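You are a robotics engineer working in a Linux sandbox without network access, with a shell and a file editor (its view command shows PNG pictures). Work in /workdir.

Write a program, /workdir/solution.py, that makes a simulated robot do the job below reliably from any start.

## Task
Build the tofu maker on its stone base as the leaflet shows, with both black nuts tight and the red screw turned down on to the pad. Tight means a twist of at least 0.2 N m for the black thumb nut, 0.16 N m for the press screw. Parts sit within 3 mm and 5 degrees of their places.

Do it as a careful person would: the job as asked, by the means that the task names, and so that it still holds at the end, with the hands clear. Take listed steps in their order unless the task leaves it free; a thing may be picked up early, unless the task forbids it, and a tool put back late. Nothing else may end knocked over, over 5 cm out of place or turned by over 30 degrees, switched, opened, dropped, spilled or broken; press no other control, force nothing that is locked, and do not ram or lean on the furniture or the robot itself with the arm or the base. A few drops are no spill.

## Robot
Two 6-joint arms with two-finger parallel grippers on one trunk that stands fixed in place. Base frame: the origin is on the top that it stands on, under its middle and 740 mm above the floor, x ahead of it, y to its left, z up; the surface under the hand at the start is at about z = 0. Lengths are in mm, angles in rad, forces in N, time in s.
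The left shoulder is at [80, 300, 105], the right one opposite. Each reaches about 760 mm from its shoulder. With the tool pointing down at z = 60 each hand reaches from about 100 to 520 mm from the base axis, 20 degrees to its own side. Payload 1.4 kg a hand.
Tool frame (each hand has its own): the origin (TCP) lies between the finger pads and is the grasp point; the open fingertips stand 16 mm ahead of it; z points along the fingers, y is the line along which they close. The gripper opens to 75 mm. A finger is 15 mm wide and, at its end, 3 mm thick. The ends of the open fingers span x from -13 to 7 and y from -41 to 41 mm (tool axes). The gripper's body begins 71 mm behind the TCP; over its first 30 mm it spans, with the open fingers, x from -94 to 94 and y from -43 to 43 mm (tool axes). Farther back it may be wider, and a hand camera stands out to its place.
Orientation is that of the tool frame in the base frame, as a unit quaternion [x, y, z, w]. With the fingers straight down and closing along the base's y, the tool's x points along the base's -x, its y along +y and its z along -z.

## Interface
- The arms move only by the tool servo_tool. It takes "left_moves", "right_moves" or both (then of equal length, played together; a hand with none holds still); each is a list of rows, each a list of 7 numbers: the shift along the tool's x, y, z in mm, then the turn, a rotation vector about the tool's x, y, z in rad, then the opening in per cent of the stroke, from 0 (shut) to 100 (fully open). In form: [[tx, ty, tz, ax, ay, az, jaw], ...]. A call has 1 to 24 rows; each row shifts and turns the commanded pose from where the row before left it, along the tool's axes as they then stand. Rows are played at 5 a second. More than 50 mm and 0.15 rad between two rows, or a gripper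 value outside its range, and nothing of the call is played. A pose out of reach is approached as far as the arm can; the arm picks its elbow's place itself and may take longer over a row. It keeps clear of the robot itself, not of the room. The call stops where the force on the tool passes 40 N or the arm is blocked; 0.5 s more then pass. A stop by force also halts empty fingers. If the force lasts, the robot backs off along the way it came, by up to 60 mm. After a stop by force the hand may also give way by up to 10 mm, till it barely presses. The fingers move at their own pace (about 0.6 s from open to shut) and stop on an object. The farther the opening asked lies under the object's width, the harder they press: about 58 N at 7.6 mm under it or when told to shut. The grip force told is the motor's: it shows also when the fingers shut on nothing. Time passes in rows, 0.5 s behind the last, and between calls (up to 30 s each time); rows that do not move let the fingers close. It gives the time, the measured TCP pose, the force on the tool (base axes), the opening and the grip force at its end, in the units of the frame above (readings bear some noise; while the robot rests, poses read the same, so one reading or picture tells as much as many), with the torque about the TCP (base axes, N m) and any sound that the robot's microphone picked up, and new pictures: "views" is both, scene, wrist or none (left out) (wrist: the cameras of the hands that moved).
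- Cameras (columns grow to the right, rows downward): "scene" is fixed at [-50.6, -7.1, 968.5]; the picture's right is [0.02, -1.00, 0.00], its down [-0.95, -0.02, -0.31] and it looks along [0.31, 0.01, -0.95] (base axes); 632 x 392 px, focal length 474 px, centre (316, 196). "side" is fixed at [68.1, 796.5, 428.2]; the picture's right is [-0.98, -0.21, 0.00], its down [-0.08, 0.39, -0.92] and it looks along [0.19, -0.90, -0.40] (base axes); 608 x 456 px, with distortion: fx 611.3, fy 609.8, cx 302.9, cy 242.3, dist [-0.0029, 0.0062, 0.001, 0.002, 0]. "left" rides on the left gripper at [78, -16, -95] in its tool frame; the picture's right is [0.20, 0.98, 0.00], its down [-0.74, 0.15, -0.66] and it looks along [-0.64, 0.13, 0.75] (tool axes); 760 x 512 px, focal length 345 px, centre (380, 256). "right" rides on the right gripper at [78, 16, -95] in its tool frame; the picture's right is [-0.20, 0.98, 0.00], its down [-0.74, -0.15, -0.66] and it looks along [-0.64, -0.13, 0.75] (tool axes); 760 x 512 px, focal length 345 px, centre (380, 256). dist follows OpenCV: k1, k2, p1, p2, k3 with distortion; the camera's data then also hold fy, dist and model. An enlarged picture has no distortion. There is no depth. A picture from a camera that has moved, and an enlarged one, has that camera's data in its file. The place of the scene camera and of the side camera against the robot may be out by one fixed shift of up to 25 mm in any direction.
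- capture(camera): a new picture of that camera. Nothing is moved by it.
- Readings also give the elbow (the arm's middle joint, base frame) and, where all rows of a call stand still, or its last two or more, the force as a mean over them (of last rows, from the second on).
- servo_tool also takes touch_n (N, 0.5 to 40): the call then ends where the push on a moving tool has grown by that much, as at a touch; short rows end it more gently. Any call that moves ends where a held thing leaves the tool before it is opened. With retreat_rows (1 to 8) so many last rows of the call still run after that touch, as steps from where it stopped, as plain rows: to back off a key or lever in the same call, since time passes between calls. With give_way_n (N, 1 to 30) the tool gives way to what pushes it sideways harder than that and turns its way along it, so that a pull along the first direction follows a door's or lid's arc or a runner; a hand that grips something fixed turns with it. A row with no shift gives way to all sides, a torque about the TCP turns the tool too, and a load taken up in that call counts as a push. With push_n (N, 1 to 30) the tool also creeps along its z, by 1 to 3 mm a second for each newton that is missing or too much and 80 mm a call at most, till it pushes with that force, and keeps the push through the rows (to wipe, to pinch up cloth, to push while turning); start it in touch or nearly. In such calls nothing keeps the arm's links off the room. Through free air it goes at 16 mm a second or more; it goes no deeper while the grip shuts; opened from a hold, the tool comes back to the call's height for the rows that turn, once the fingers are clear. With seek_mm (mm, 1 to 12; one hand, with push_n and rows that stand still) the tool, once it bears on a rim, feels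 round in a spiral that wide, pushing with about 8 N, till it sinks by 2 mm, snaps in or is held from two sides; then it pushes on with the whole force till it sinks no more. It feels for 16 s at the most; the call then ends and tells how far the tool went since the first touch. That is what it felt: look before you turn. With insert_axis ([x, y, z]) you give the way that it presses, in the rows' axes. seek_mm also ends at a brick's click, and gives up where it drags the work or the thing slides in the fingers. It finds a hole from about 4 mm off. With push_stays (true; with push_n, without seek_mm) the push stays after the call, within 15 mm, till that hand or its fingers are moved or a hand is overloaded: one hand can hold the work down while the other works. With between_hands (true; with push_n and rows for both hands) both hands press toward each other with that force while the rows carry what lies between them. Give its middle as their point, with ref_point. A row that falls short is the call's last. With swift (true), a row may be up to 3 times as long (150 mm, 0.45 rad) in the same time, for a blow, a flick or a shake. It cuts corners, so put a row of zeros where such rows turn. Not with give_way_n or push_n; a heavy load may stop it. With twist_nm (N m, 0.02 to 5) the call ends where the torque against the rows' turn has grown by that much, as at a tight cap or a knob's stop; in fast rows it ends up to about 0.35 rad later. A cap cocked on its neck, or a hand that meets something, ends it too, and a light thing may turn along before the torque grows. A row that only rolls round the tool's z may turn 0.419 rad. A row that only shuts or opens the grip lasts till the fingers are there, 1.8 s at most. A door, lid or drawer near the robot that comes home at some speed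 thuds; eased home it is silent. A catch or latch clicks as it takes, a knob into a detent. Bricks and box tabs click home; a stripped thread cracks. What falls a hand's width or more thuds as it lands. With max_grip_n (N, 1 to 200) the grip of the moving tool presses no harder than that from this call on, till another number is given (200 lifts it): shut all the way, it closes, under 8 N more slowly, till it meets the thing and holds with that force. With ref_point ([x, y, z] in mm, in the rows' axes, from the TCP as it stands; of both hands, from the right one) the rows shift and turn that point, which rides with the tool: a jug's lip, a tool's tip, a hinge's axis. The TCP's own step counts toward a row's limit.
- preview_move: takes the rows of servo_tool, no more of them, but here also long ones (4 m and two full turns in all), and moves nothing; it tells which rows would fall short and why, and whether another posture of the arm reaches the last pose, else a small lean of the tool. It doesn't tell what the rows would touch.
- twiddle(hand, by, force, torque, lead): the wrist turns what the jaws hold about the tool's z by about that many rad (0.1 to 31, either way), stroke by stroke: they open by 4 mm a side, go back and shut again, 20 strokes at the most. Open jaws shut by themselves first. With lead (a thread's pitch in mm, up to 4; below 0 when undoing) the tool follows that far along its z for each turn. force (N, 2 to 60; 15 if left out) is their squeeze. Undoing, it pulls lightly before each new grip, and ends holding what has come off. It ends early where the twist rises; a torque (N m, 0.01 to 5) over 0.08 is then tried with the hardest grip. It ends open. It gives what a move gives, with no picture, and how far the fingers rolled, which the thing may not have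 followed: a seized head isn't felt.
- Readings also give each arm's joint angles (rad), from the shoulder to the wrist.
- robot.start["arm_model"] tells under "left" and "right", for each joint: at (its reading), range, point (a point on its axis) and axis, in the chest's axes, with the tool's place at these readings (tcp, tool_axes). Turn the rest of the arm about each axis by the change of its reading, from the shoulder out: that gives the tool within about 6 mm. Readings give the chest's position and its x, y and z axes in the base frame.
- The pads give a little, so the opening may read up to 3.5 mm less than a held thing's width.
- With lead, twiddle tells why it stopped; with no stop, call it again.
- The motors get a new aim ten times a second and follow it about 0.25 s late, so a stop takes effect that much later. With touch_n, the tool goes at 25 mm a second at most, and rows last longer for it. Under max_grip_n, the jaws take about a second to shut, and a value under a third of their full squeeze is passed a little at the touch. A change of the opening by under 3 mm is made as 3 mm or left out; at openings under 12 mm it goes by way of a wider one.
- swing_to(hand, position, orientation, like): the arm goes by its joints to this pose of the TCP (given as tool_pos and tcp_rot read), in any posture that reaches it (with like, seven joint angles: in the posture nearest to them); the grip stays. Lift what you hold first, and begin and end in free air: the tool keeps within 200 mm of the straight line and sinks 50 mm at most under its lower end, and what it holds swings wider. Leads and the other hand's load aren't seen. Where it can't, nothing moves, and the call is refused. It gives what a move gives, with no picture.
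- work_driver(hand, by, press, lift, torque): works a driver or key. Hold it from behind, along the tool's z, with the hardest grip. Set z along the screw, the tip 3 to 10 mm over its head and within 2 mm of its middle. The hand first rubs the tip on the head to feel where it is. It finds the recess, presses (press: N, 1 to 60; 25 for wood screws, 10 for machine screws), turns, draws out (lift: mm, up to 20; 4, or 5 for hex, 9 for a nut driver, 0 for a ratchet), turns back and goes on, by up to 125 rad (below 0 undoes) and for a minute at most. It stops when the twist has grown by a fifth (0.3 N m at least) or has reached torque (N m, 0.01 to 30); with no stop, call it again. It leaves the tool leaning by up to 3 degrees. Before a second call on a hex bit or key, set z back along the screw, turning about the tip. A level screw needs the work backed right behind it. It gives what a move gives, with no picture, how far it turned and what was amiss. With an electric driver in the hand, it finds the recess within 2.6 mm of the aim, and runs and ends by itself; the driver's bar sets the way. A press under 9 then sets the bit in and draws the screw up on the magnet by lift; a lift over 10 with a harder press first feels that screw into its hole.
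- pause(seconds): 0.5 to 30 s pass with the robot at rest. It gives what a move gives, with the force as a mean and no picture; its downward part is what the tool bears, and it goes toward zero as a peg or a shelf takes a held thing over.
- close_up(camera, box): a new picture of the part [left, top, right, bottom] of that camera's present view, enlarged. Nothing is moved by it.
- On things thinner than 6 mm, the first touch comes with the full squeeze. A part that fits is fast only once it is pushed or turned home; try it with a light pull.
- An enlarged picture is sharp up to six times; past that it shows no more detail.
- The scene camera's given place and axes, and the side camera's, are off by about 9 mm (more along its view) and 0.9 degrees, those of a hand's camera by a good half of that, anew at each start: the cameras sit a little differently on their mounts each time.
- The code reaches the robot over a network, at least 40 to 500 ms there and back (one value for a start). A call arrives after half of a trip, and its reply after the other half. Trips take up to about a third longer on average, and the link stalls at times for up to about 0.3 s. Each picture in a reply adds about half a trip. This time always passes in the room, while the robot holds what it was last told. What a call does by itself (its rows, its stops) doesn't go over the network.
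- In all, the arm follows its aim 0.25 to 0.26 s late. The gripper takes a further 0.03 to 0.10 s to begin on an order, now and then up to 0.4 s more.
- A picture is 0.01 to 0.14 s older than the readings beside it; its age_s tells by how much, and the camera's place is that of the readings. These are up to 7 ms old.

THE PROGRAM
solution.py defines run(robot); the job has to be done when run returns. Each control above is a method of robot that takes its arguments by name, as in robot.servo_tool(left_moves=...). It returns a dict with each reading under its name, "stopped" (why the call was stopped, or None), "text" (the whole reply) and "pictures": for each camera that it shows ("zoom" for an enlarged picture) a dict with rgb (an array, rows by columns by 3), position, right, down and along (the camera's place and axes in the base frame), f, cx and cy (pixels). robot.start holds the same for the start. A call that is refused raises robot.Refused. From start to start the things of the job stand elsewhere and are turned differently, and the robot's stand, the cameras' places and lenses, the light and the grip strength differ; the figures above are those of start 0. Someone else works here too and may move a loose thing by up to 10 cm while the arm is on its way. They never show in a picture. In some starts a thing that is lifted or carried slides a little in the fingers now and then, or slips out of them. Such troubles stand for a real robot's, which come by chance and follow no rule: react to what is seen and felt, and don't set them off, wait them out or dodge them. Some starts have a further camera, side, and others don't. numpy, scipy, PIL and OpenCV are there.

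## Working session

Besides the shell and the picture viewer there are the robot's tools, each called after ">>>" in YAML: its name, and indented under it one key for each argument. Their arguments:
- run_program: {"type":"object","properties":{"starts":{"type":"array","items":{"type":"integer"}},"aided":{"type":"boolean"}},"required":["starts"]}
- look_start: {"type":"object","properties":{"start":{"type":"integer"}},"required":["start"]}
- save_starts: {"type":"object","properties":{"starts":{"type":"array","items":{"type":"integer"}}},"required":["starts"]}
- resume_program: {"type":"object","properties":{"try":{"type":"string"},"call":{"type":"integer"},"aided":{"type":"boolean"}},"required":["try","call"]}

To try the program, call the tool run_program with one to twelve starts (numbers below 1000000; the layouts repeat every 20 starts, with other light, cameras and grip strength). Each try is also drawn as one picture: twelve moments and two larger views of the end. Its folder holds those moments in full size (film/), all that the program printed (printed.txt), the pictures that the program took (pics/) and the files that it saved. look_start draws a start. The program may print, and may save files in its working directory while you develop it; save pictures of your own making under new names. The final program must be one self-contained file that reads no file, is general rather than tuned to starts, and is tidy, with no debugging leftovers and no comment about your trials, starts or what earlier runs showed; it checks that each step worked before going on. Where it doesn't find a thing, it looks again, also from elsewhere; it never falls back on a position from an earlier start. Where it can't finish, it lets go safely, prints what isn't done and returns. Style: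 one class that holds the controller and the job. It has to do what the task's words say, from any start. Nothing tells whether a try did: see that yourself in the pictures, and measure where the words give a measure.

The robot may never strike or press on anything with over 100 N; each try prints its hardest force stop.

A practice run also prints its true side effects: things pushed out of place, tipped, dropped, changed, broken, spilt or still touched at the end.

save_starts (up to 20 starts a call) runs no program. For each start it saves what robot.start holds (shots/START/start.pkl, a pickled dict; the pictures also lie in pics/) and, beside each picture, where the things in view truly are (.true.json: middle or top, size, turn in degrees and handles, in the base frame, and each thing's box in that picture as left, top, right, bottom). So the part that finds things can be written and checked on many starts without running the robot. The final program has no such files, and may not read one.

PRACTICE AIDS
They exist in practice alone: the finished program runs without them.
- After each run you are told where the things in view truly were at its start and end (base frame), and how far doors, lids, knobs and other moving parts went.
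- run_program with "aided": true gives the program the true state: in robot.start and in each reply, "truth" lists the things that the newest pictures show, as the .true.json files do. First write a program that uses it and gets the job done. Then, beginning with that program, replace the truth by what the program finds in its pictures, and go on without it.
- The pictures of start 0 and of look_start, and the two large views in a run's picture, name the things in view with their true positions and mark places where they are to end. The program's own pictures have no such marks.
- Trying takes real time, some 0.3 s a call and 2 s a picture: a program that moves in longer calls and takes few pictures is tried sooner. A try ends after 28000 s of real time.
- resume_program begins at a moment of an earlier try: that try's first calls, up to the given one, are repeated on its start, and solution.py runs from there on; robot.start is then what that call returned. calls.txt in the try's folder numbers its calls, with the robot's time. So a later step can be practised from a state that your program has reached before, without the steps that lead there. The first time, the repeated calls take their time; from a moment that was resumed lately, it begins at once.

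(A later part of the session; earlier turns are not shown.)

```bash
cd /workdir && cat src/d_fit.py src/e_arm.py
```

```text
# ---------------------------------------------------------------- fitting shapes to pictures

def new_frame(local, parent=None, shape=None, margin=0.0):
    """A rigid frame; its shape hides what lies within the margin (mm) round it."""
    return SimpleNamespace(local=local, parent=parent, shape=shape, margin=margin)


def chain(frame):
    return [] if frame is None else chain(frame.parent) + [frame]


def world(frame):
    return frame.local if frame.parent is None else world(frame.parent) @ frame.local


def camera_pose(picture):
    axes = np.c_[picture["right"], picture["down"], picture["along"]]
    return pose(picture["position"], Rotation.from_matrix(axes).as_matrix())


def new_view(picture, frame, hands=()):
    rgb = np.ascontiguousarray(picture["rgb"])
    f, cx, cy = picture["f"], picture["cx"] - 0.5, picture["cy"] - 0.5
    if "dist" in picture:
        lens = np.array([[f, 0, cx], [0, picture.get("fy", f), cy], [0, 0, 1]])
        rgb = cv2.undistort(rgb, lens, np.array(picture["dist"], float), None,
                            np.array([[f, 0, cx], [0, f, cy], [0, 0, 1]]))
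    smooth = cv2.GaussianBlur(rgb.astype(np.float32), (0, 0), 0.6)
    slopes = [cv2.Scharr(smooth, cv2.CV_32F, *way, scale=1 / 32) for way in ((1, 0), (0, 1))]
    return SimpleNamespace(rgb=rgb, smooth=smooth, slopes=slopes, f=f, centre=np.array([cx, cy]),
                           size=np.array(rgb.shape[1::-1]), frame=frame, hands=list(hands))


def frozen(view):
    """The view, with its camera and the hands kept where they are now."""
    frame, *hands = (new_frame(world(part), None, part.shape, part.margin) for part in [view.frame] + view.hands)
    return SimpleNamespace(**dict(vars(view), frame=frame, hands=hands))


def project(view, points):
    """The pixels of points that are given in the camera's frame."""
    return view.centre + view.f * points[..., :2] / np.maximum(points[..., 2:], 1.0)


def pixels_of(view, points):
    return project(view, apply(inverse(world(view.frame)), points))


def sample(image, pixels):
    flat = pixels.reshape(len(pixels), -1, 2).astype(np.float32)
    values = cv2.remap(image, flat, None, cv2.INTER_LINEAR, borderMode=cv2.BORDER_REPLICATE)
    return values.reshape(pixels.shape[:-1] + image.shape[2:])


def hidden(points, eye, blockers, own=None):
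    """Which of the points (world frame) lie behind a solid as seen from the eye."""
    out = np.zeros(len(points), bool)
    for body in blockers:
        back = inverse(world(body))
        start = apply(back, points)
        ray = apply(back, eye) - start
        squared = dot(ray, ray)
        grown = -0.3 if body is own else body.margin - 0.3
        for planes, (centre, size) in zip(body.shape.solids, body.shape.balls):
            nearest = start + ray * np.clip(dot(centre - start, ray) / squared, 0, 1)[:, None] - centre
            near = np.flatnonzero(~out & (dot(nearest, nearest) < (size + 2 * abs(grown)) ** 2))
            if len(near):
                height = start[near] @ planes[:, :3].T + planes[:, 3] - grown
                rate = ray[near] @ planes[:, :3].T
                crossing = -height / np.where(np.abs(rate) < 1e-9, 1e-9, rate)
                enters = np.where(rate <= -1e-9, crossing, 0).max(1)
                leaves = np.where(rate > -1e-9, crossing, 1).min(1)
                out[near] = np.maximum(enters, 0) < np.minimum(leaves, 1)
    return out


def outline(view, body, blockers):
    """The edge pieces of a body that a view should show, and how they lie in it."""
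    s = body.shape
    T, camera = world(body), world(view.frame)
    toward = unit(apply(inverse(T), camera[:3, 3]) - s.point)
    front_a, front_b = dot(s.face_a, toward), dot(s.face_b, toward)
    middle = unit(s.face_a + s.face_b)
    across = unit(cross(s.tangent, toward))
    tube = s.kind == TUBE
    crease = ~tube & (front_a > 0) & (front_b > 0)
    limb = tube | (s.kind == CONVEX) & ((front_a > 0) != (front_b > 0))
    across *= np.where(tube, middle[:, 0], np.where(dot(across, middle) < 0, -1, 1))[:, None]
    inset = np.where(tube, 0, s.radius / (1 + dot(s.face_a, s.face_b)))[:, None] * (s.face_a + s.face_b)
    local = s.point - inset + s.radius[:, None] * np.where(crease[:, None], middle, across)
    to_camera = inverse(camera) @ T
    points = apply(to_camera, local)
    pixel = project(view, points)
    run = project(view, points + s.tangent @ to_camera[:3, :3].T * 0.1) - pixel
    length = np.linalg.norm(run, axis=1) * 10 * s.length
    keep = np.flatnonzero((crease | limb) & (points[:, 2] > 15) & (length > 0.5)
                          & (pixel > 3).all(1) & (pixel < view.size - 4).all(1))
    surface = np.where(tube[:, None], local, s.point)
    keep = keep[~hidden(apply(T, surface[keep]), camera[:3, 3], blockers + view.hands, body)]
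    along = unit(run[keep])
    normal = along[:, ::-1] * [1, -1]
    outward = project(view, points[keep] + across[keep] @ to_camera[:3, :3].T * 0.1) - pixel[keep]
    normal *= np.where(dot(normal, outward) < 0, -1, 1)[:, None]
    blur_mm = np.where(crease, 0.15 + 0.5 * s.radius, 0.12)[keep]
    return SimpleNamespace(view=view, body=body, index=keep, local=local[keep], pixel=pixel[keep], along=along,
                           normal=normal, length=length[keep], limb=limb[keep],
                           sigma=np.hypot(0.3, blur_mm * view.f / points[keep, 2]),
                           weight=(s.weight * np.where(crease, 0.5, 1) * np.minimum(length / 5, 1))[keep])


def find_edges(seen, reach):
    """Adds to each piece the strongest image edges within reach along its normal."""
    steps = np.arange(-reach - 1, reach + 2, dtype=float)
    sideways = np.array([-0.36, -0.12, 0.12, 0.36]) * np.minimum(seen.length, 14)[:, None]
    spots = (seen.pixel[:, None, None] + steps[:, None, None] * seen.normal[:, None, None]
             + sideways[:, None, :, None] * seen.along[:, None, None])
    gx, gy = (sample(slope, spots).mean(2) for slope in seen.view.slopes)
    level = sample(seen.view.smooth, spots[:, :, 1]).mean(2)
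    nx, ny = seen.normal[:, 0, None, None], seen.normal[:, 1, None, None]
    rise, drift = gx * nx + gy * ny, gx * ny - gy * nx
    slope = np.sqrt(dot(rise, rise))
    strength = np.sqrt(np.maximum(slope ** 2 - 3 * dot(drift, drift), 0)) / (level + 40)
    before, here, after = slope[:, :-2], slope[:, 1:-1], slope[:, 2:]
    strength = np.where((here > before) & (here >= after), strength[:, 1:-1], 0)
    offset = steps[1:-1] + np.clip(0.5 * (before - after) / np.minimum(before + after - 2 * here, -1e-6), -0.5, 0.5)
    best = np.argsort(-strength, axis=1)[:, :6]
    strength = np.take_along_axis(strength, best, 1)
    seen.offset = np.take_along_axis(offset, best, 1)
    seen.strength = strength ** 2 / (strength ** 2 + 0.07 ** 2) * (strength > 0.02)


def sensitivity(seen, frames, way=None):
    """How far each piece moves along its normal, or another way (px), for small motions of the frames."""
    way = seen.normal if way is None else np.broadcast_to(way, seen.normal.shape)
    camera = world(seen.view.frame)
    points = apply(world(seen.body), seen.local)
    local = apply(inverse(camera), points)
    pull = np.c_[way, -dot(way, local[:, :2]) / local[:, 2]] * (seen.view.f / local[:, 2:])
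    pull = pull @ camera[:3, :3].T
    rows = np.zeros((len(points), 6 * len(frames)))
    body_chain, camera_chain = ({id(f) for f in chain(end)} for end in (seen.body, seen.view.frame))
    for i, frame in enumerate(frames):
        sign = (id(frame) in body_chain) - (id(frame) in camera_chain)
        if sign:
            T = world(frame)
            rows[:, 6 * i:6 * i + 3] = sign * pull @ T[:3, :3]
            rows[:, 6 * i + 3:6 * i + 6] = sign * cross(points - T[:3, 3], pull) @ T[:3, :3]
    return rows


def look_for(views, bodies, blockers, reach):
    found = [outline(view, body, blockers) for view in views for body in bodies]
    found = [seen for seen in found if len(seen.index)]
    for seen in found:
        find_edges(seen, reach)
    return found


def support(found):
    """How much of the expected edge length lies on image edges: (share, amount)."""
    hits = total = 0.0
    for seen in found:
        close = np.exp(-0.5 * (seen.offset / (seen.sigma[:, None] + 0.5)) ** 2)
        hits += seen.weight @ (np.sqrt(seen.strength) * close).max(1)
        total += seen.weight.sum()
    return hits / max(total, 1e-6), hits


def fit(views, bodies, blockers, frames, prior, widest=10.0, homes=None):
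    """Moves the frames so that the bodies' edges meet the pictures' edges; gives their new covariance."""
    homes = homes or [frame.local for frame in frames]
    hessian = prior_weight = np.linalg.inv(prior)
    play = None
    while play is None or play > 0.3:
        found = [seen for seen in (outline(view, body, blockers) for view in views for body in bodies) if len(seen.index)]
        if not found:
            break
        rows = np.vstack([sensitivity(seen, frames) for seen in found])
        leeway = 1 + 2 * np.sqrt(dot(rows @ prior, rows))
        play = min(widest, np.percentile(leeway, 95)) if play is None else play * (0.7 if play > 3 else 0.5)
        for seen in found:
            find_edges(seen, int(2.5 * play) + 3)
        offset, strength, sigma, weight = (np.concatenate([getattr(seen, key) for seen in found])
                                           for key in ("offset", "strength", "sigma", "weight"))
        home = np.concatenate([between(frame.local, start) for frame, start in zip(frames, homes)])
        step, leeway = np.zeros(rows.shape[1]), np.minimum(leeway, play)
        for shrink in (1.0, 1.0, 0.85, 0.85, 0.7, 0.6):
            width = np.hypot(sigma + 0.2, leeway * shrink)[:, None]
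            odds = strength * np.exp(-0.5 * ((offset - (rows @ step)[:, None]) / width) ** 2)
            total = odds.sum(1) + 1e-9
            trust = 0.15 * weight * total / (total + 0.1) / (sigma ** 2 + (0.25 * leeway) ** 2)
            hessian = rows.T @ (rows * trust[:, None]) + prior_weight
            step = np.linalg.solve(hessian, rows.T @ (trust * dot(odds, offset) / total) + prior_weight @ home)
        for i, frame in enumerate(frames):
            frame.local = nudged(frame.local, step[6 * i:6 * i + 6])
    return np.linalg.inv(hessian)


def edge_distances(view):
    """For each of eight directions, how far each pixel lies from an image edge whose normal has that direction."""
    if not hasattr(view, "distances"):
        gx, gy = view.slopes
        channel = np.argmax(gx ** 2 + gy ** 2, axis=2)[..., None]
        gain = 1000 / (view.smooth.mean(2) + 40)
        gx, gy = (np.take_along_axis(slope, channel, 2)[..., 0] * gain for slope in (gx, gy))
        edges = cv2.Canny(gx.astype(np.int16), gy.astype(np.int16), 18, 40, L2gradient=True) > 0
        angle = np.arctan2(gy, gx)
        masks = [edges & (np.abs(wrap(angle - k * np.pi / 8, np.pi)) < 0.3) for k in range(8)]
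        view.distances = np.array([cv2.distanceTransform((~mask).astype(np.uint8), cv2.DIST_L2, 3) for mask in masks])
    return view.distances


def likely_steps(view, bodies, blockers, frames, prior, draws, count=4):
    """A few motions of the frames, drawn from the prior and bred on, that bring the bodies' edges near image edges."""
    found = [seen for seen in (outline(view, body, blockers) for body in bodies) if len(seen.index)]
    if not found:
        return []
    root = np.linalg.cholesky(prior)
    weight = np.concatenate([seen.weight / np.sqrt(seen.weight.sum()) for seen in found])
    chosen = draws.choice(len(weight), 300, p=weight / weight.sum())
    pixel, normal = (np.vstack([getattr(seen, key) for seen in found])[chosen] for key in ("pixel", "normal"))
    rates = [np.vstack([sensitivity(seen, frames, way) for seen in found])[chosen] @ root for way in np.eye(2)]
    direction = np.round(np.arctan2(normal[:, 1], normal[:, 0]) / (np.pi / 8)).astype(int) % 8
    flock = draws.normal(size=(4000, len(prior)))
    for width, jitter in ((8, 0.35), (5, 0.2), (3.5, 0.1), (2.5, 0.05), (2, 0)):
        nearness = np.exp(-edge_distances(view) / width)
        nearness -= np.array([cv2.blur(layer, (61, 61)) for layer in nearness])
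        u, v = (np.clip(pixel[:, k] + flock @ rates[k].T + 0.5, 0, view.size[k] - 1).astype(int) for k in (0, 1))
        flock = flock[np.argsort(0.0005 * dot(flock, flock) - nearness[direction, v, u].mean(1))[:60]]
        if jitter:
            flock = np.repeat(flock, 40, axis=0) + jitter * draws.normal(size=(2400, len(prior)))
    picks = []
    for draw in flock:
        if len(picks) < count and all(np.hypot(*(rate @ (draw - other) for rate in rates)).mean() > 4 for other in picks):
            picks.append(draw)
    return [root @ draw for draw in picks]


# ---------------------------------------------------------------- arm kinematics

JOINTS = [0, 1, 3, 4, 5, 6]
STROKE = 75.0
STIFFNESS = np.array([80, 80, 80, 40, 10, 10]) * 1000.0  # N mm a rad

# The terms of an arm's error: for each joint an offset, a backlash, a sag and a passing play, then how the tool and
# the arm's foot are set off. The readings are taken to be right about the TCP's place at the start.
OFFSET, BACKLASH, SAG, PLAY, TOOL, FOOT = (slice(6 * i, 6 * i + 6) for i in range(6))
ERROR_SIGMA = np.array([[0.6, 0.5, 0.6, 3.2, 2.0, 2.8], [0.08, 0.03, 0.03, 0.04, 0.08, 0.05],
                        [0.01, 0.3, 0.5, 0.6, 0.6, 0.1], [0.07, 0.06, 0.07, 0.1, 0.1, 0.1],
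                        [40, 30, 40, 0.3, 0.3, 0.3], [50, 50, 50, 0.25, 0.25, 0.1]]).ravel() * DEG
ERROR_DRIFT = np.repeat([0.03, 0, 0.1, 0, 0.1, 0.3], 6) * ERROR_SIGMA

# The terms of how far a joint rests from its aim: its friction band, its droop, and a shift of the commanded pose.
BAND = slice(0, 6)
LAG_START = np.r_[np.array([0.27, 0.6, 0.52, 0.4, 0.42, 0.45]) * DEG, np.zeros(9)]
LAG_SIGMA = np.repeat([0.12 * DEG, 0.25 * DEG, 2.0], [6, 6, 3])
LAG_DRIFT = np.repeat([0.01 * DEG, 0.06 * DEG, 0.4], [6, 6, 3])


def new_linkage(start, hand):
    model = start["arm_model"][hand]
    chest = pose(start["chest position"], Rotation.from_matrix(np.array(start["chest axes"]).T).as_matrix())
    tool = pose(model["tcp"], Rotation.from_matrix(np.array(model["tool_axes"]).T).as_matrix())
    return SimpleNamespace(at=np.array(model["at"])[JOINTS], range=np.array(model["range"])[JOINTS],
                           point=apply(chest, np.array(model["point"])[JOINTS]), tool=chest @ tool,
                           axis=unit(np.array(model["axis"])[JOINTS] @ chest[:3, :3].T))


def forward(linkage, angles):
    """The tool's pose, and a point and the direction of each joint's axis."""
    T, points, axes = np.eye(4), [], []
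    for point, axis, change in zip(linkage.point, linkage.axis, angles - linkage.at):
        points.append(T[:3, :3] @ point + T[:3, 3])
        axes.append(T[:3, :3] @ axis)
        R = turn(axis * change)
        T = T @ pose(point - R @ point, R)
    return T @ linkage.tool, np.array(points), np.array(axes)


def gap(A, B):
    """The shift and the turn, along the base's axes, that lead from A to B."""
    return np.r_[B[:3, 3] - A[:3, 3], turn_vector(B[:3, :3] @ A[:3, :3].T)]


def jacobian(T, points, axes):
    return np.vstack([cross(axes, T[:3, 3] - points).T, axes.T])


def solve_joints(linkage, goal, angles):
    """The joint angles nearest to the given ones that reach the goal, or None."""
    scale = np.array([1, 1, 1, 200, 200, 200])
    for _ in range(25):
        T, points, axes = forward(linkage, angles)
        miss = gap(T, goal) * scale
        if np.abs(miss).max() < 0.01:
            return angles
        J = jacobian(T, points, axes) * scale[:, None]
        step = np.linalg.solve(J.T @ J + 10 * np.eye(6), J.T @ miss)
        angles = angles + step * min(1, 0.5 / np.abs(step).max())
    return None


def hand_pose(place, heading, lean=0.0):
    """Fingers down, the hand camera looking toward the heading, the fingers leaning that way (both in rad)."""
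    return pose(place, turn(Z * heading) @ turn(-Y * lean) @ np.diag([-1.0, 1, -1]))


def read_pose(reply, hand):
    return pose(reply[hand + "_tool_pos"], Rotation.from_quat(reply[hand + "_tcp_rot"]).as_matrix())


def read_joints(reply, hand):
    return np.array(reply[hand + "_joint angles"])[JOINTS]


def new_arm(start, hand):
    """Angles are as read, and way is each joint's last direction."""
    tool = new_frame(read_pose(start, hand))
    error = np.zeros(len(ERROR_SIGMA))
    error[BACKLASH] = np.array([-0.1, 0, 0, -0.02, -0.07, -0.02]) * DEG
    return SimpleNamespace(
        hand=hand, linkage=new_linkage(start, hand), tool=tool, command=tool.local, error=error, foot=np.eye(4),
        camera=new_frame(inverse(tool.local) @ camera_pose(start["pictures"][hand]), tool),
        fingers=[new_frame(np.eye(4), tool, FINGERS[side], 1.5) for side in (1, -1)],
        palm=new_frame(np.eye(4), tool, PALM, 2.0), lens=new_frame(np.eye(4), tool, LENSES[hand]),
        angles=read_joints(start, hand), way=np.zeros(6), lag=LAG_START, lag_cov=np.diag(LAG_SIGMA ** 2),
        jaw=STROKE, opening=STROKE, force=np.zeros(3), torque=np.zeros(3), held=None)


def limbs_of(arm):
    """A generous shape round a whole arm as it stands, in the base frame."""
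    joints = np.vstack([forward(arm.linkage, arm.angles)[1], apply(arm.tool.local, [(-40, 0, -70), (60, 0, -110)])])
    sizes = (60, 65, 65, 65, 65, 65, 55, 35)
    lumps = [box_corners(joint - size, joint + size) for joint, size in zip(joints, sizes)]
    return hull_shape(*(np.vstack(pair) for pair in zip(lumps, lumps[1:])))


def error_terms(arm, angles, way):
    """The matrix that turns an arm's error terms into joint angle errors."""
    T, points, axes = forward(arm.linkage, angles)
    load = dot(cross(apply(T, (-44, 0, -90)) - points, -Z), axes) / 300
    return np.hstack([np.eye(6), np.diag(way), np.diag(load), np.eye(6), np.zeros((6, 12))])


def foot_error(arm):
    """The motion, in the base frame, by which the whole arm is set off."""
    R = turn(arm.error[FOOT][3:])
    home, bent = (forward(arm.linkage, arm.linkage.at + way * arm.error[OFFSET])[0][:3, 3] for way in (0, 1))
    return pose(home + arm.error[FOOT][:3] - R @ bent, R)


def set_error(arm, error):
    arm.error = error
    arm.foot = foot_error(arm)
    arm.tool.local = true_pose(arm, arm.angles, arm.way)


def true_pose(arm, angles, way=np.zeros(6)):
    """Where the tool truly is at these readings."""
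    bent = forward(arm.linkage, angles + error_terms(arm, angles, way) @ arm.error)[0]
    return nudged(arm.foot @ bent, arm.error[TOOL])


def error_effect(arm):
    """How the tool's true pose, along its own axes, changes with the arm's error terms."""
    terms = error_terms(arm, arm.angles, arm.way)
    now, home = forward(arm.linkage, arm.angles + terms @ arm.error), forward(arm.linkage, arm.linkage.at + arm.error[OFFSET])
    effect = jacobian(*now) @ terms
    effect[:3, OFFSET] -= jacobian(*home)[:3]
    effect[:, FOOT] = np.eye(6)
    effect[:3, FOOT][:, 3:] = cross(np.eye(3), now[0][:3, 3] - home[0][:3, 3]).T
    effect = np.kron(np.eye(2), arm.tool.local[:3, :3].T) @ effect
    effect[:, TOOL] = np.eye(6)
    return effect


def angles_for(arm, goal, near=None, margin=1.5 * DEG):
    """The readings at which the tool is truly at the goal, or None if that is out of the joints' range."""
    if near is None:
        offset = goal[:3, 3] - arm.linkage.point[0]
        bearing = np.arctan2(offset[1], offset[0])
        twist = wrap(np.arctan2(-goal[1, 0], -goal[0, 0]) - bearing)
        senses = np.sign(arm.linkage.axis[[0, 5], 2])
        near = np.array([bearing * senses[0], 0.4, 1.5, 1.0, np.pi / 2, twist * senses[1]])
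    angles = solve_joints(arm.linkage, inverse(arm.foot) @ goal @ inverse(nudged(np.eye(4), arm.error[TOOL])), near)
    if angles is None:
        return None
    angles = angles - error_terms(arm, angles - arm.error[OFFSET], np.zeros(6)) @ arm.error
    return angles if joint_room(arm, angles) > margin else None


def joint_room(arm, angles):
    return min((angles - arm.linkage.range[:, 0]).min(), (arm.linkage.range[:, 1] - angles).min())


def path_through(arm, poses, near):
    """The readings for each of a row of poses, or None if one is out of reach."""
    path = [near]
    for goal in poses:
        path.append(angles_for(arm, goal, path[-1]))
        if path[-1] is None:
            return None


def straight(start, goal, step=15.0, angle=0.1):
    """Poses along the straight way to the goal, at most a step and an angle apart."""
    way = gap(start, goal)
    count = int(max(np.linalg.norm(way[:3]) / step, np.linalg.norm(way[3:]) / angle)) + 1
    return [pose(start[:3, 3] + way[:3] * s, turn(way[3:] * s) @ start[:3, :3]) for s in np.arange(1, count + 1) / count]


def nearest_on(poses, place):
    """The pose along a row of poses that is nearest to a given one."""
    fine = poses[:1] + [step for a, b in zip(poses, poses[1:]) for step in straight(a, b, 0.5, 0.004)]
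    return min(fine, key=lambda step: np.linalg.norm(gap(step, place) * (1, 1, 1, 200, 200, 200)))


def paced(arm, path, pace):
    """The path at one entry a row: pace mm a row at the most, easing in and out."""
    poses = [forward(arm.linkage, angles)[0] for angles in path]
    steps = np.array([gap(a, b) for a, b in zip(poses, poses[1:])])
    rows = np.maximum(np.linalg.norm(steps[:, :3], axis=1) / pace, np.linalg.norm(steps[:, 3:], axis=1) / 0.12)
    run = np.r_[0, np.cumsum(rows + 1e-6)]
    rates = np.ones(int(np.ceil(run[-1])) + (2 if run[-1] > 1.5 else 0))
    if len(rates) > 3:
        rates[0], rates[-2:] = 0.45, (0.6, 0.25)
    marks = np.cumsum(rates) / rates.sum() * run[-1]
    return np.column_stack([np.interp(marks, run, column) for column in np.asarray(path).T])


def strain(arm, point, force, torque=(0, 0, 0)):
    """How far the joints' aims must lie beyond the joints for the hand to press with a force (N) and a torque (N mm)."""
    _, points, axes = forward(arm.linkage, arm.angles)
    return dot(cross(point - points, force) + torque, axes) / STIFFNESS


def lag_terms(arm, angles, way):
    """The matrix that turns an arm's lag terms into how far the aims lie beyond the joints."""
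    shifts = np.linalg.lstsq(jacobian(*forward(arm.linkage, angles)), np.eye(6, 3), rcond=1e-5)[0]
    return np.hstack([np.diag(way), np.eye(6), np.clip(shifts, -DEG, DEG)])


def slack_aim(arm, angles):
    """The aims that leave the joints at these readings with no strain."""
    return angles + lag_terms(arm, angles, np.zeros(6)) @ arm.lag


def learn_lag(arm, before, aim, last_step):
    """Learns from where the joints came to rest in free air, and from those that stuck under more than their band."""
    moved = (np.abs(arm.angles - before) > 0.4 * DEG) & (np.abs(last_step) > 0.05 * DEG)
    pull = aim - slack_aim(arm, arm.angles)
    told = moved | (np.abs(pull) > 1.6 * arm.lag[BAND])
    terms = lag_terms(arm, arm.angles, np.where(moved, np.sign(last_step), 1.6 * np.sign(pull)))[told]
    surprise = (aim - arm.angles)[told] - terms @ arm.lag
    cov = arm.lag_cov + np.diag(LAG_DRIFT ** 2) * min(0.1 + np.abs(arm.angles - before).max(), 1)
    gain = cov @ terms.T @ np.linalg.inv(terms @ cov @ terms.T + np.diag((DEG ** 2 + surprise ** 2) / 16))
    arm.lag, arm.lag_cov = arm.lag + gain @ surprise, cov - gain @ terms @ cov


def present_aim(arm):
    """The joint aims of the commanded pose."""
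    aim = solve_joints(arm.linkage, arm.command, arm.angles)
    return arm.angles if aim is None else aim


def aims_for(arm, path):
    """The joint aims that make the joints follow the path in spite of friction and backlash."""
    band = arm.lag[BAND]
    lag = np.clip(present_aim(arm) - slack_aim(arm, arm.angles), -2 * band, 2 * band)
    before, way, aims = arm.angles + arm.error[BACKLASH] * arm.way, arm.way.copy(), []
    for angles in path:
        step = angles - before
        moving = np.abs(step) > 0.02 * DEG
        way = np.where(moving, np.sign(step), way)
        firm = np.clip(0.7 + np.abs(angles - arm.angles) / (2 * DEG), 0, 1) * band
        lag = np.where(moving, way * np.where(firm < band, np.maximum(lag * way, firm), firm), lag)
        before = np.where(moving, angles, before)
        aims.append(slack_aim(arm, angles) - arm.error[BACKLASH] * way + lag)
    return aims
```

```bash
cd /workdir && cat src/f_find.py
```

```text
# ---------------------------------------------------------------- finding things in a picture
# A picture is redrawn from straight above at the height of a part's top, where that top has one known outline.

CELL_MM = 1.5


def rays_to(view, pixels, height):
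    """Where the rays through pixels meet a level."""
    camera = world(view.frame)
    rays = np.c_[(pixels - view.centre) / view.f, np.ones(len(pixels))] @ camera[:3, :3].T
    return camera[:3, 3] + rays * ((height - camera[2, 3]) / rays[:, 2:])


def from_above(view, height, low, high):
    """The picture on a grid at one level, rows along x, and the cells that it shows sharply enough."""
    x, y = np.meshgrid(*(np.arange(low[k], high[k], CELL_MM) for k in (0, 1)), indexing="ij")
    camera = world(view.frame)
    points = apply(inverse(camera), np.dstack([x, y, np.full_like(x, height)]))
    pixel = project(view, points)
    grain = points[..., 2] / view.f * np.linalg.norm(points, axis=2) / max(camera[2, 3] - height, 1)
    shown = (points[..., 2] > 30) & (pixel > 1).all(2) & (pixel < view.size - 2).all(2) & (grain < 4)
    image = sample(view.smooth, pixel)
    fine = np.clip(2 * (1 - grain / CELL_MM) - 0.6, 0, 1)[..., None]
    if fine[shown].any():
        image += fine * (sample(cv2.GaussianBlur(view.smooth, (0, 0), 1.2), pixel) - image)
    return image.astype(np.float32), shown


def tints(image):
    """Colours as logarithms: red against green, blue against green, and green."""
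    red, green, blue = np.moveaxis(np.log(image + 8.0), -1, 0)
    return np.stack([red - green, blue - green, green], -1)


def table_tint(view):
    """The commonest colour among the plain spots of the table's level."""
    image, shown = from_above(view, 0, (40, -340), (480, 440))
    tint = tints(image)
    plain = tint[shown & (np.abs(tint - cv2.blur(tint, (15, 15))).max(2) < 0.04) & (tint[..., 2] > 4)][::7]
    if len(plain) < 100:
        return None
    guesses = plain[::len(plain) // 50]
    near = np.abs(plain[None, :, :2] - guesses[:, None, :2]).max(2) < 0.04
    return np.median(plain[near[near.sum(1).argmax()]], axis=0)


def looks(level, length, width, period, *colours):
    """A part's top: its height and size, the turn that it looks the same after, and its colours. Each colour is a
    range of tints, as they differ from the table's."""
    return SimpleNamespace(level=level, size=np.array([length, width]), period=period * DEG, colours=np.array(colours))


LIGHT_WOOD = ((0.08, 0.24), (-0.27, -0.10), (-0.3, 0.4))
GLARE = ((-0.05, 0.10), (-0.45, 0.20), (0.2, 0.7))
BARE = looks(0, 0, 0, 0, ((-0.03, 0.03), (-0.03, 0.03), (-0.7, 0.3)))
TOPS = {"base": looks(32, 250, 130, 180, ((0.02, 0.08), (0.06, 0.12), (-0.5, 0.0))),
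        "beam": looks(20, 246, 30, 180, ((0.24, 0.44), (-0.22, -0.02), (-0.9, -0.2))),
        "board": looks(32, 148, 22, 180, LIGHT_WOOD),
        "plate": looks(12, 108, 60, 180, ((-0.04, 0.09), (0.01, 0.2), (0.1, 0.7))),
        "long wall": looks(60, 170, 12, 180, LIGHT_WOOD),
        "short wall": looks(60, 120, 12, 180, ((0.24, 0.34), (-0.33, -0.18), (-0.5, 0.2))),
        "screw": looks(70, 36, 36, 60, ((0.45, 1.3), (-0.15, 0.12), (-1.3, 0.1))),
        "pad": looks(16, 22, 22, 0, ((0.1, 0.34), (-0.7, -0.4), (-0.8, 0.4)), GLARE),
        "nut": looks(16, 22, 22, 0, ((0.0, 0.12), (0.0, 0.12), (-1.3, -0.25)))}


def likeness(tint, colours):
    """How much each tint is like one of some colours, from 0 to 1."""
    low, high = np.moveaxis(np.array(colours), -1, 0)
    excess = np.maximum(np.maximum(low - tint[..., None, :], tint[..., None, :] - high), 0) / (0.035, 0.035, 0.1)
    return np.exp(-0.5 * dot(excess, excess)).max(-1)


def edge_layers(image):
    """For each of eight directions, how clear an edge with that normal lies near each cell."""
    gx, gy = (cv2.Scharr(image, cv2.CV_32F, *way, scale=1 / 32) for way in ((0, 1), (1, 0)))
    channel = np.argmax(gx ** 2 + gy ** 2, axis=2)[..., None]
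    gx, gy = (np.take_along_axis(slope, channel, 2)[..., 0] / (image.mean(2) + 40) for slope in (gx, gy))
    strength, angle = 1 - 1 / (1 + (gx ** 2 + gy ** 2) / 0.04 ** 2), np.arctan2(gy, gx)
    layers = [strength * np.maximum(np.cos(2 * angle - k * np.pi / 4), 0) ** 4 for k in range(8)]
    layers = [cv2.blur(cv2.dilate(layer.astype(np.float32), np.ones((3, 3))), (2, 2)) for layer in layers]
    return np.array([layer - 0.6 * cv2.blur(layer, (21, 21)) for layer in layers])


def top_marks(kind):
    """Points on a top's outline with their normals' angles and weights, points inside it, and points round it."""
    shape, top = SHAPES[kind], TOPS[kind]
    on_top = (np.abs(shape.point[:, 2] - top.level) < 0.1) & (np.abs(shape.tangent[:, 2]) < 0.1) & (shape.length > 2)
    points, angles = shape.point[on_top, :2], np.arctan2(shape.tangent[on_top, 0], -shape.tangent[on_top, 1])
    bins = np.round(angles / (np.pi / 4)).astype(int) % 4
    weights = np.bincount(bins)[bins] ** -0.7
    chosen = np.searchsorted(np.cumsum(weights), (np.arange(48) + 0.5) / 48 * weights.sum())
    inside = np.array([(x, y) for x in np.linspace(-0.42, 0.42, 8) for y in (-0.2, 0.2)]) * top.size
    ring = np.c_[np.cos(np.arange(16) * np.pi / 8), np.sin(np.arange(16) * np.pi / 8)]
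    return points[chosen], angles[chosen], inside, ring / np.abs(ring).max(1, keepdims=True) * (top.size / 2 + 12)


def top_guesses(view, table, kind, foot, low, high):
    """The places within a region where a picture looks like a part that stands at the height foot, best first."""
    top = TOPS[kind]
    rim = int(np.hypot(*(top.size / 2 + 14)) / CELL_MM) + 2
    origin = np.asarray(low) - rim * CELL_MM
    image, shown = from_above(view, foot + top.level, origin, np.asarray(high) + rim * CELL_MM)
    tint = tints(image) - table
    alike, bare = (likeness(tint, look.colours).astype(np.float32) * shown for look in (top, BARE))
    window = int(max(top.size[1], 24) * 0.8 / CELL_MM)
    fill = cv2.blur(alike, (window, window))[rim:-rim:2, rim:-rim:2]
    cells = np.argwhere(fill > 0.2)
    cells = cells[np.argsort(-fill[fill > 0.2])[:int(3e5 / top.size[0] ** 0.8)]] * 2 + rim
    if not len(cells):
        return []
    stride = np.array([shown.shape[1], 1])
    layers, flat = edge_layers(image) * shown, (cells @ stride)[:, None]
    points, angles, inside, around = top_marks(kind)
    yaws = np.arange(0, top.period + 1e-6, 7 / top.size[0] + 0.03 * (top.size[0] < 50))
    scores = []
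    for yaw in yaws:
        at_edge, at_inside, at_around = (np.round(marks @ turn(Z * yaw)[:2, :2].T / CELL_MM).astype(int) @ stride
                                         for marks in (points, inside, around))
        at_edge += np.round((angles + yaw) / (np.pi / 8)).astype(int) % 8 * shown.size
        scores.append(layers.take(flat + at_edge).mean(1) + 0.5 * alike.take(flat + at_inside).mean(1)
                      + 0.3 * (bare - 0.5 * alike).take(flat + at_around).mean(1))
    best, score = yaws[np.argmax(scores, axis=0)], np.max(scores, axis=0)
    guesses = []
    while len(guesses) < 40 and score.max() > 0.5:
        k = score.argmax()
        guesses.append(flat_pose(*(origin + cells[k] * CELL_MM), foot, best[k]))
        score[np.abs(cells - cells[k]).max(1) * CELL_MM < 8] = 0
    return guesses


def top_colour(view, table, place, kind):
    """How much a part's top has its own colour in a picture, and how much of what lies round it is bare table."""
    shares = []
    for marks, look in zip(top_marks(kind)[2:], (TOPS[kind], BARE)):
        points = apply(place, np.c_[marks, np.full(len(marks), TOPS[kind].level + 1)])
        pixels = pixels_of(view, points)
        shown = (pixels > 0).all(1) & (pixels < view.size - 1).all(1) & ~hidden(points, world(view.frame)[:3, 3], view.hands)
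        alike = likeness(tints(sample(view.smooth, pixels[:, None])[:, 0]) - table, look.colours)
        shares.append(alike @ shown / max(shown.sum(), len(marks) / 2))
    return shares


# ---------------------------------------------------------------- finding a part however it lies

SIDES = [turn(axis * angle * DEG) for axis, angle in ((X, 0), (X, 90), (X, -90), (Y, 90), (Y, -90), (X, 180))]

# Each part's colour on all of its faces, in the light or in the shade.
SHADED_WOOD = ((0.12, 0.35), (-0.45, -0.14), (-1.4, 0.4))
COATS = {"base": ((0.02, 0.12), (0.03, 0.12), (-0.7, 0.0)), "beam": ((0.24, 0.46), (-0.24, -0.04), (-1.7, -0.2)),
         "board": SHADED_WOOD, "plate": ((-0.04, 0.15), (-0.03, 0.2), (0.15, 0.7)), "long wall": SHADED_WOOD,
         "short wall": ((0.24, 0.46), (-0.52, -0.18), (-1.7, 0.2)), "screw": ((0.45, 1.3), (-0.18, 0.12), (-1.9, 0.1)),
         "pad": ((0.1, 0.43), (-1.0, -0.45), (-1.9, 0.4)), "nut": ((0.0, 0.14), (-0.05, 0.12), (-2.4, -0.7))}


def covered(view, parts):
    """Which pixels of a view some (shape, pose) pairs cover."""
    mask = np.zeros(view.rgb.shape[:2], np.uint8)
    for shape, place in parts:
        for skin in shape.skins:
            points = apply(inverse(world(view.frame)) @ place, skin)
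            pixels = project(view, points[points[:, 2] > 10]).round().astype(np.int32)
            if len(pixels) > 2:
                cv2.fillConvexPoly(mask, cv2.convexHull(pixels), 1)
    return cv2.dilate(mask, np.ones((5, 5))) > 0


def colour_evidence(view, kind, known):
    """For each pixel, how much its colour speaks for or against a part other than the known (kind, pose) pairs."""
    table = table_tint(view)
    if table is None:
        return np.zeros(view.rgb.shape[:2], np.float32)
    tint = tints(view.smooth) - table
    unclipped = np.where((view.smooth[..., :1] > 243) & (X > 0), np.maximum(tint, COATS[kind][0][0]), tint)
    alike = np.maximum(likeness(unclipped, [COATS[kind]]), 0.45 * likeness(unclipped, TOPS[kind].colours))
    evidence = (1.5 * alike - 0.5).astype(np.float32)
    for other, place in known:
        mask = covered(view, [(SHAPES[other], place)])
        evidence[mask] = np.maximum(evidence[mask], 0) * (1 - likeness(tint[mask], [COATS[other]]))
    evidence[covered(view, [(part.shape, world(part)) for part in view.hands])] = 0
    evidence[[0, -1]] = evidence[:, [0, -1]] = 0
    return evidence


def unchanged(view, earlier):
    """Which pixels of a fixed camera's view look as they did in an earlier one."""
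    change = tints(cv2.blur(view.smooth, (3, 3))) - tints(cv2.blur(earlier.smooth, (3, 3)))
    change = (change - np.median(change[::5, ::5], axis=(0, 1))) / (0.05, 0.06, 0.12)
    return cv2.dilate(cv2.blur(dot(change, change), (3, 3)), np.ones((3, 3))) < 1


def colour_score(views, shape, poses):
    """How much of the views' evidence a shape covers at each of many poses; evidence against it in one view outweighs
    that for it in the others."""
    points = shape.inner @ np.swapaxes(poses[:, :3, :3], 1, 2) + poses[:, None, :3, 3]
    values = np.array([sample(view.evidence, pixels_of(view, points)) for view in views])
    rays = np.array([unit(world(view.frame)[:3, 3] - points.mean(1)) for view in views])
    rays = np.einsum("vni,nij->vnj", rays, poses[:, :3, :3]) / shape.inner.std(0)
    areas = np.linalg.norm(rays, axis=2) * shape.inner.std(0).min()
    low = points[..., 2].min(1)
    values = np.where(values.min(0) < -0.3, values.min(0), values)
    return (values.mean(2) * areas).mean(0) - np.maximum(low / 1000, -low / 30)


def likely_poses(views, shape, region, draws, count):
    """A few poses, drawn at random within a region and bred on, in which a shape covers the views' evidence."""
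    middle, size = shape.ball
    spots = draws.uniform((*region[0], 0), (*region[1], 1), (200000, 3))
    spots[:, 2] = 140 * spots[:, 2] ** 2
    values = np.array([sample(view.evidence, pixels_of(view, spots.reshape(-1, 100, 3))).ravel() for view in views])
    odds = np.maximum(values.mean(0), 0) ** 2 * (values.min(0) > -0.3) + 1e-9
    tilts = draws.normal(size=(6000, 3)) * draws.exponential(0.15, (6000, 1))
    turns = Rotation.from_rotvec(draws.uniform(0, 2 * np.pi, (6000, 1)) * Z) * Rotation.from_rotvec(tilts)
    turns = turns.as_matrix() @ draws.choice(SIDES, 6000)
    spots = draws.choice(spots, 6000, p=odds / odds.sum())
    flock = poses_from(turns, spots - np.einsum("nij,nj->ni", turns, draws.choice(shape.inner, 6000)))
    flock = flock[np.argsort(-colour_score(views, shape, flock))]
    for kept, jitter in zip((300, 250, 200, 150, 100, 100, 100, 100), np.geomspace(0.25, 0.03, 8)):
        steps = draws.normal(size=(kept, 20, 6)) * jitter * np.linspace(0, 1.5, 20)[:, None]
        steps = steps.reshape(-1, 6) * np.repeat([min(size, 50), 1], 3)
        brood = poses_from(Rotation.from_rotvec(steps[:, 3:]).as_matrix(), middle + steps[:, :3]) @ pose(-middle)
        brood = np.repeat(flock[:kept], 20, axis=0) @ brood
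        scores = colour_score(views, shape, brood).reshape(kept, 20)
        flock = brood[scores.argmax(1) + 20 * np.arange(kept)][np.argsort(-scores.max(1))]
    picks = []
    for place in flock:
        if len(picks) < count and not any(same_lie(shape, place, other) for other in picks):
            picks.append(place)
    return picks


def poses_from(turns, places):
    poses = np.tile(np.eye(4), (len(turns), 1, 1))
    poses[:, :3, :3], poses[:, :3, 3] = turns, places
    return poses


def flipped(shape, place):
    return place @ pose(2 * shape.ball[0], SIDES[-1])


def same_lie(shape, a, b):
    """Tells whether a shape lies much the same at two poses; a small one is round."""
    middle, size = shape.ball
    return (np.linalg.norm(apply(a, middle) - apply(b, middle)) < min(0.5 * size, 12) and a[:3, 2] @ b[:3, 2] > 0.93
            and (size < 50 or abs(a[:3, 0] @ b[:3, 0]) > 0.98))
```

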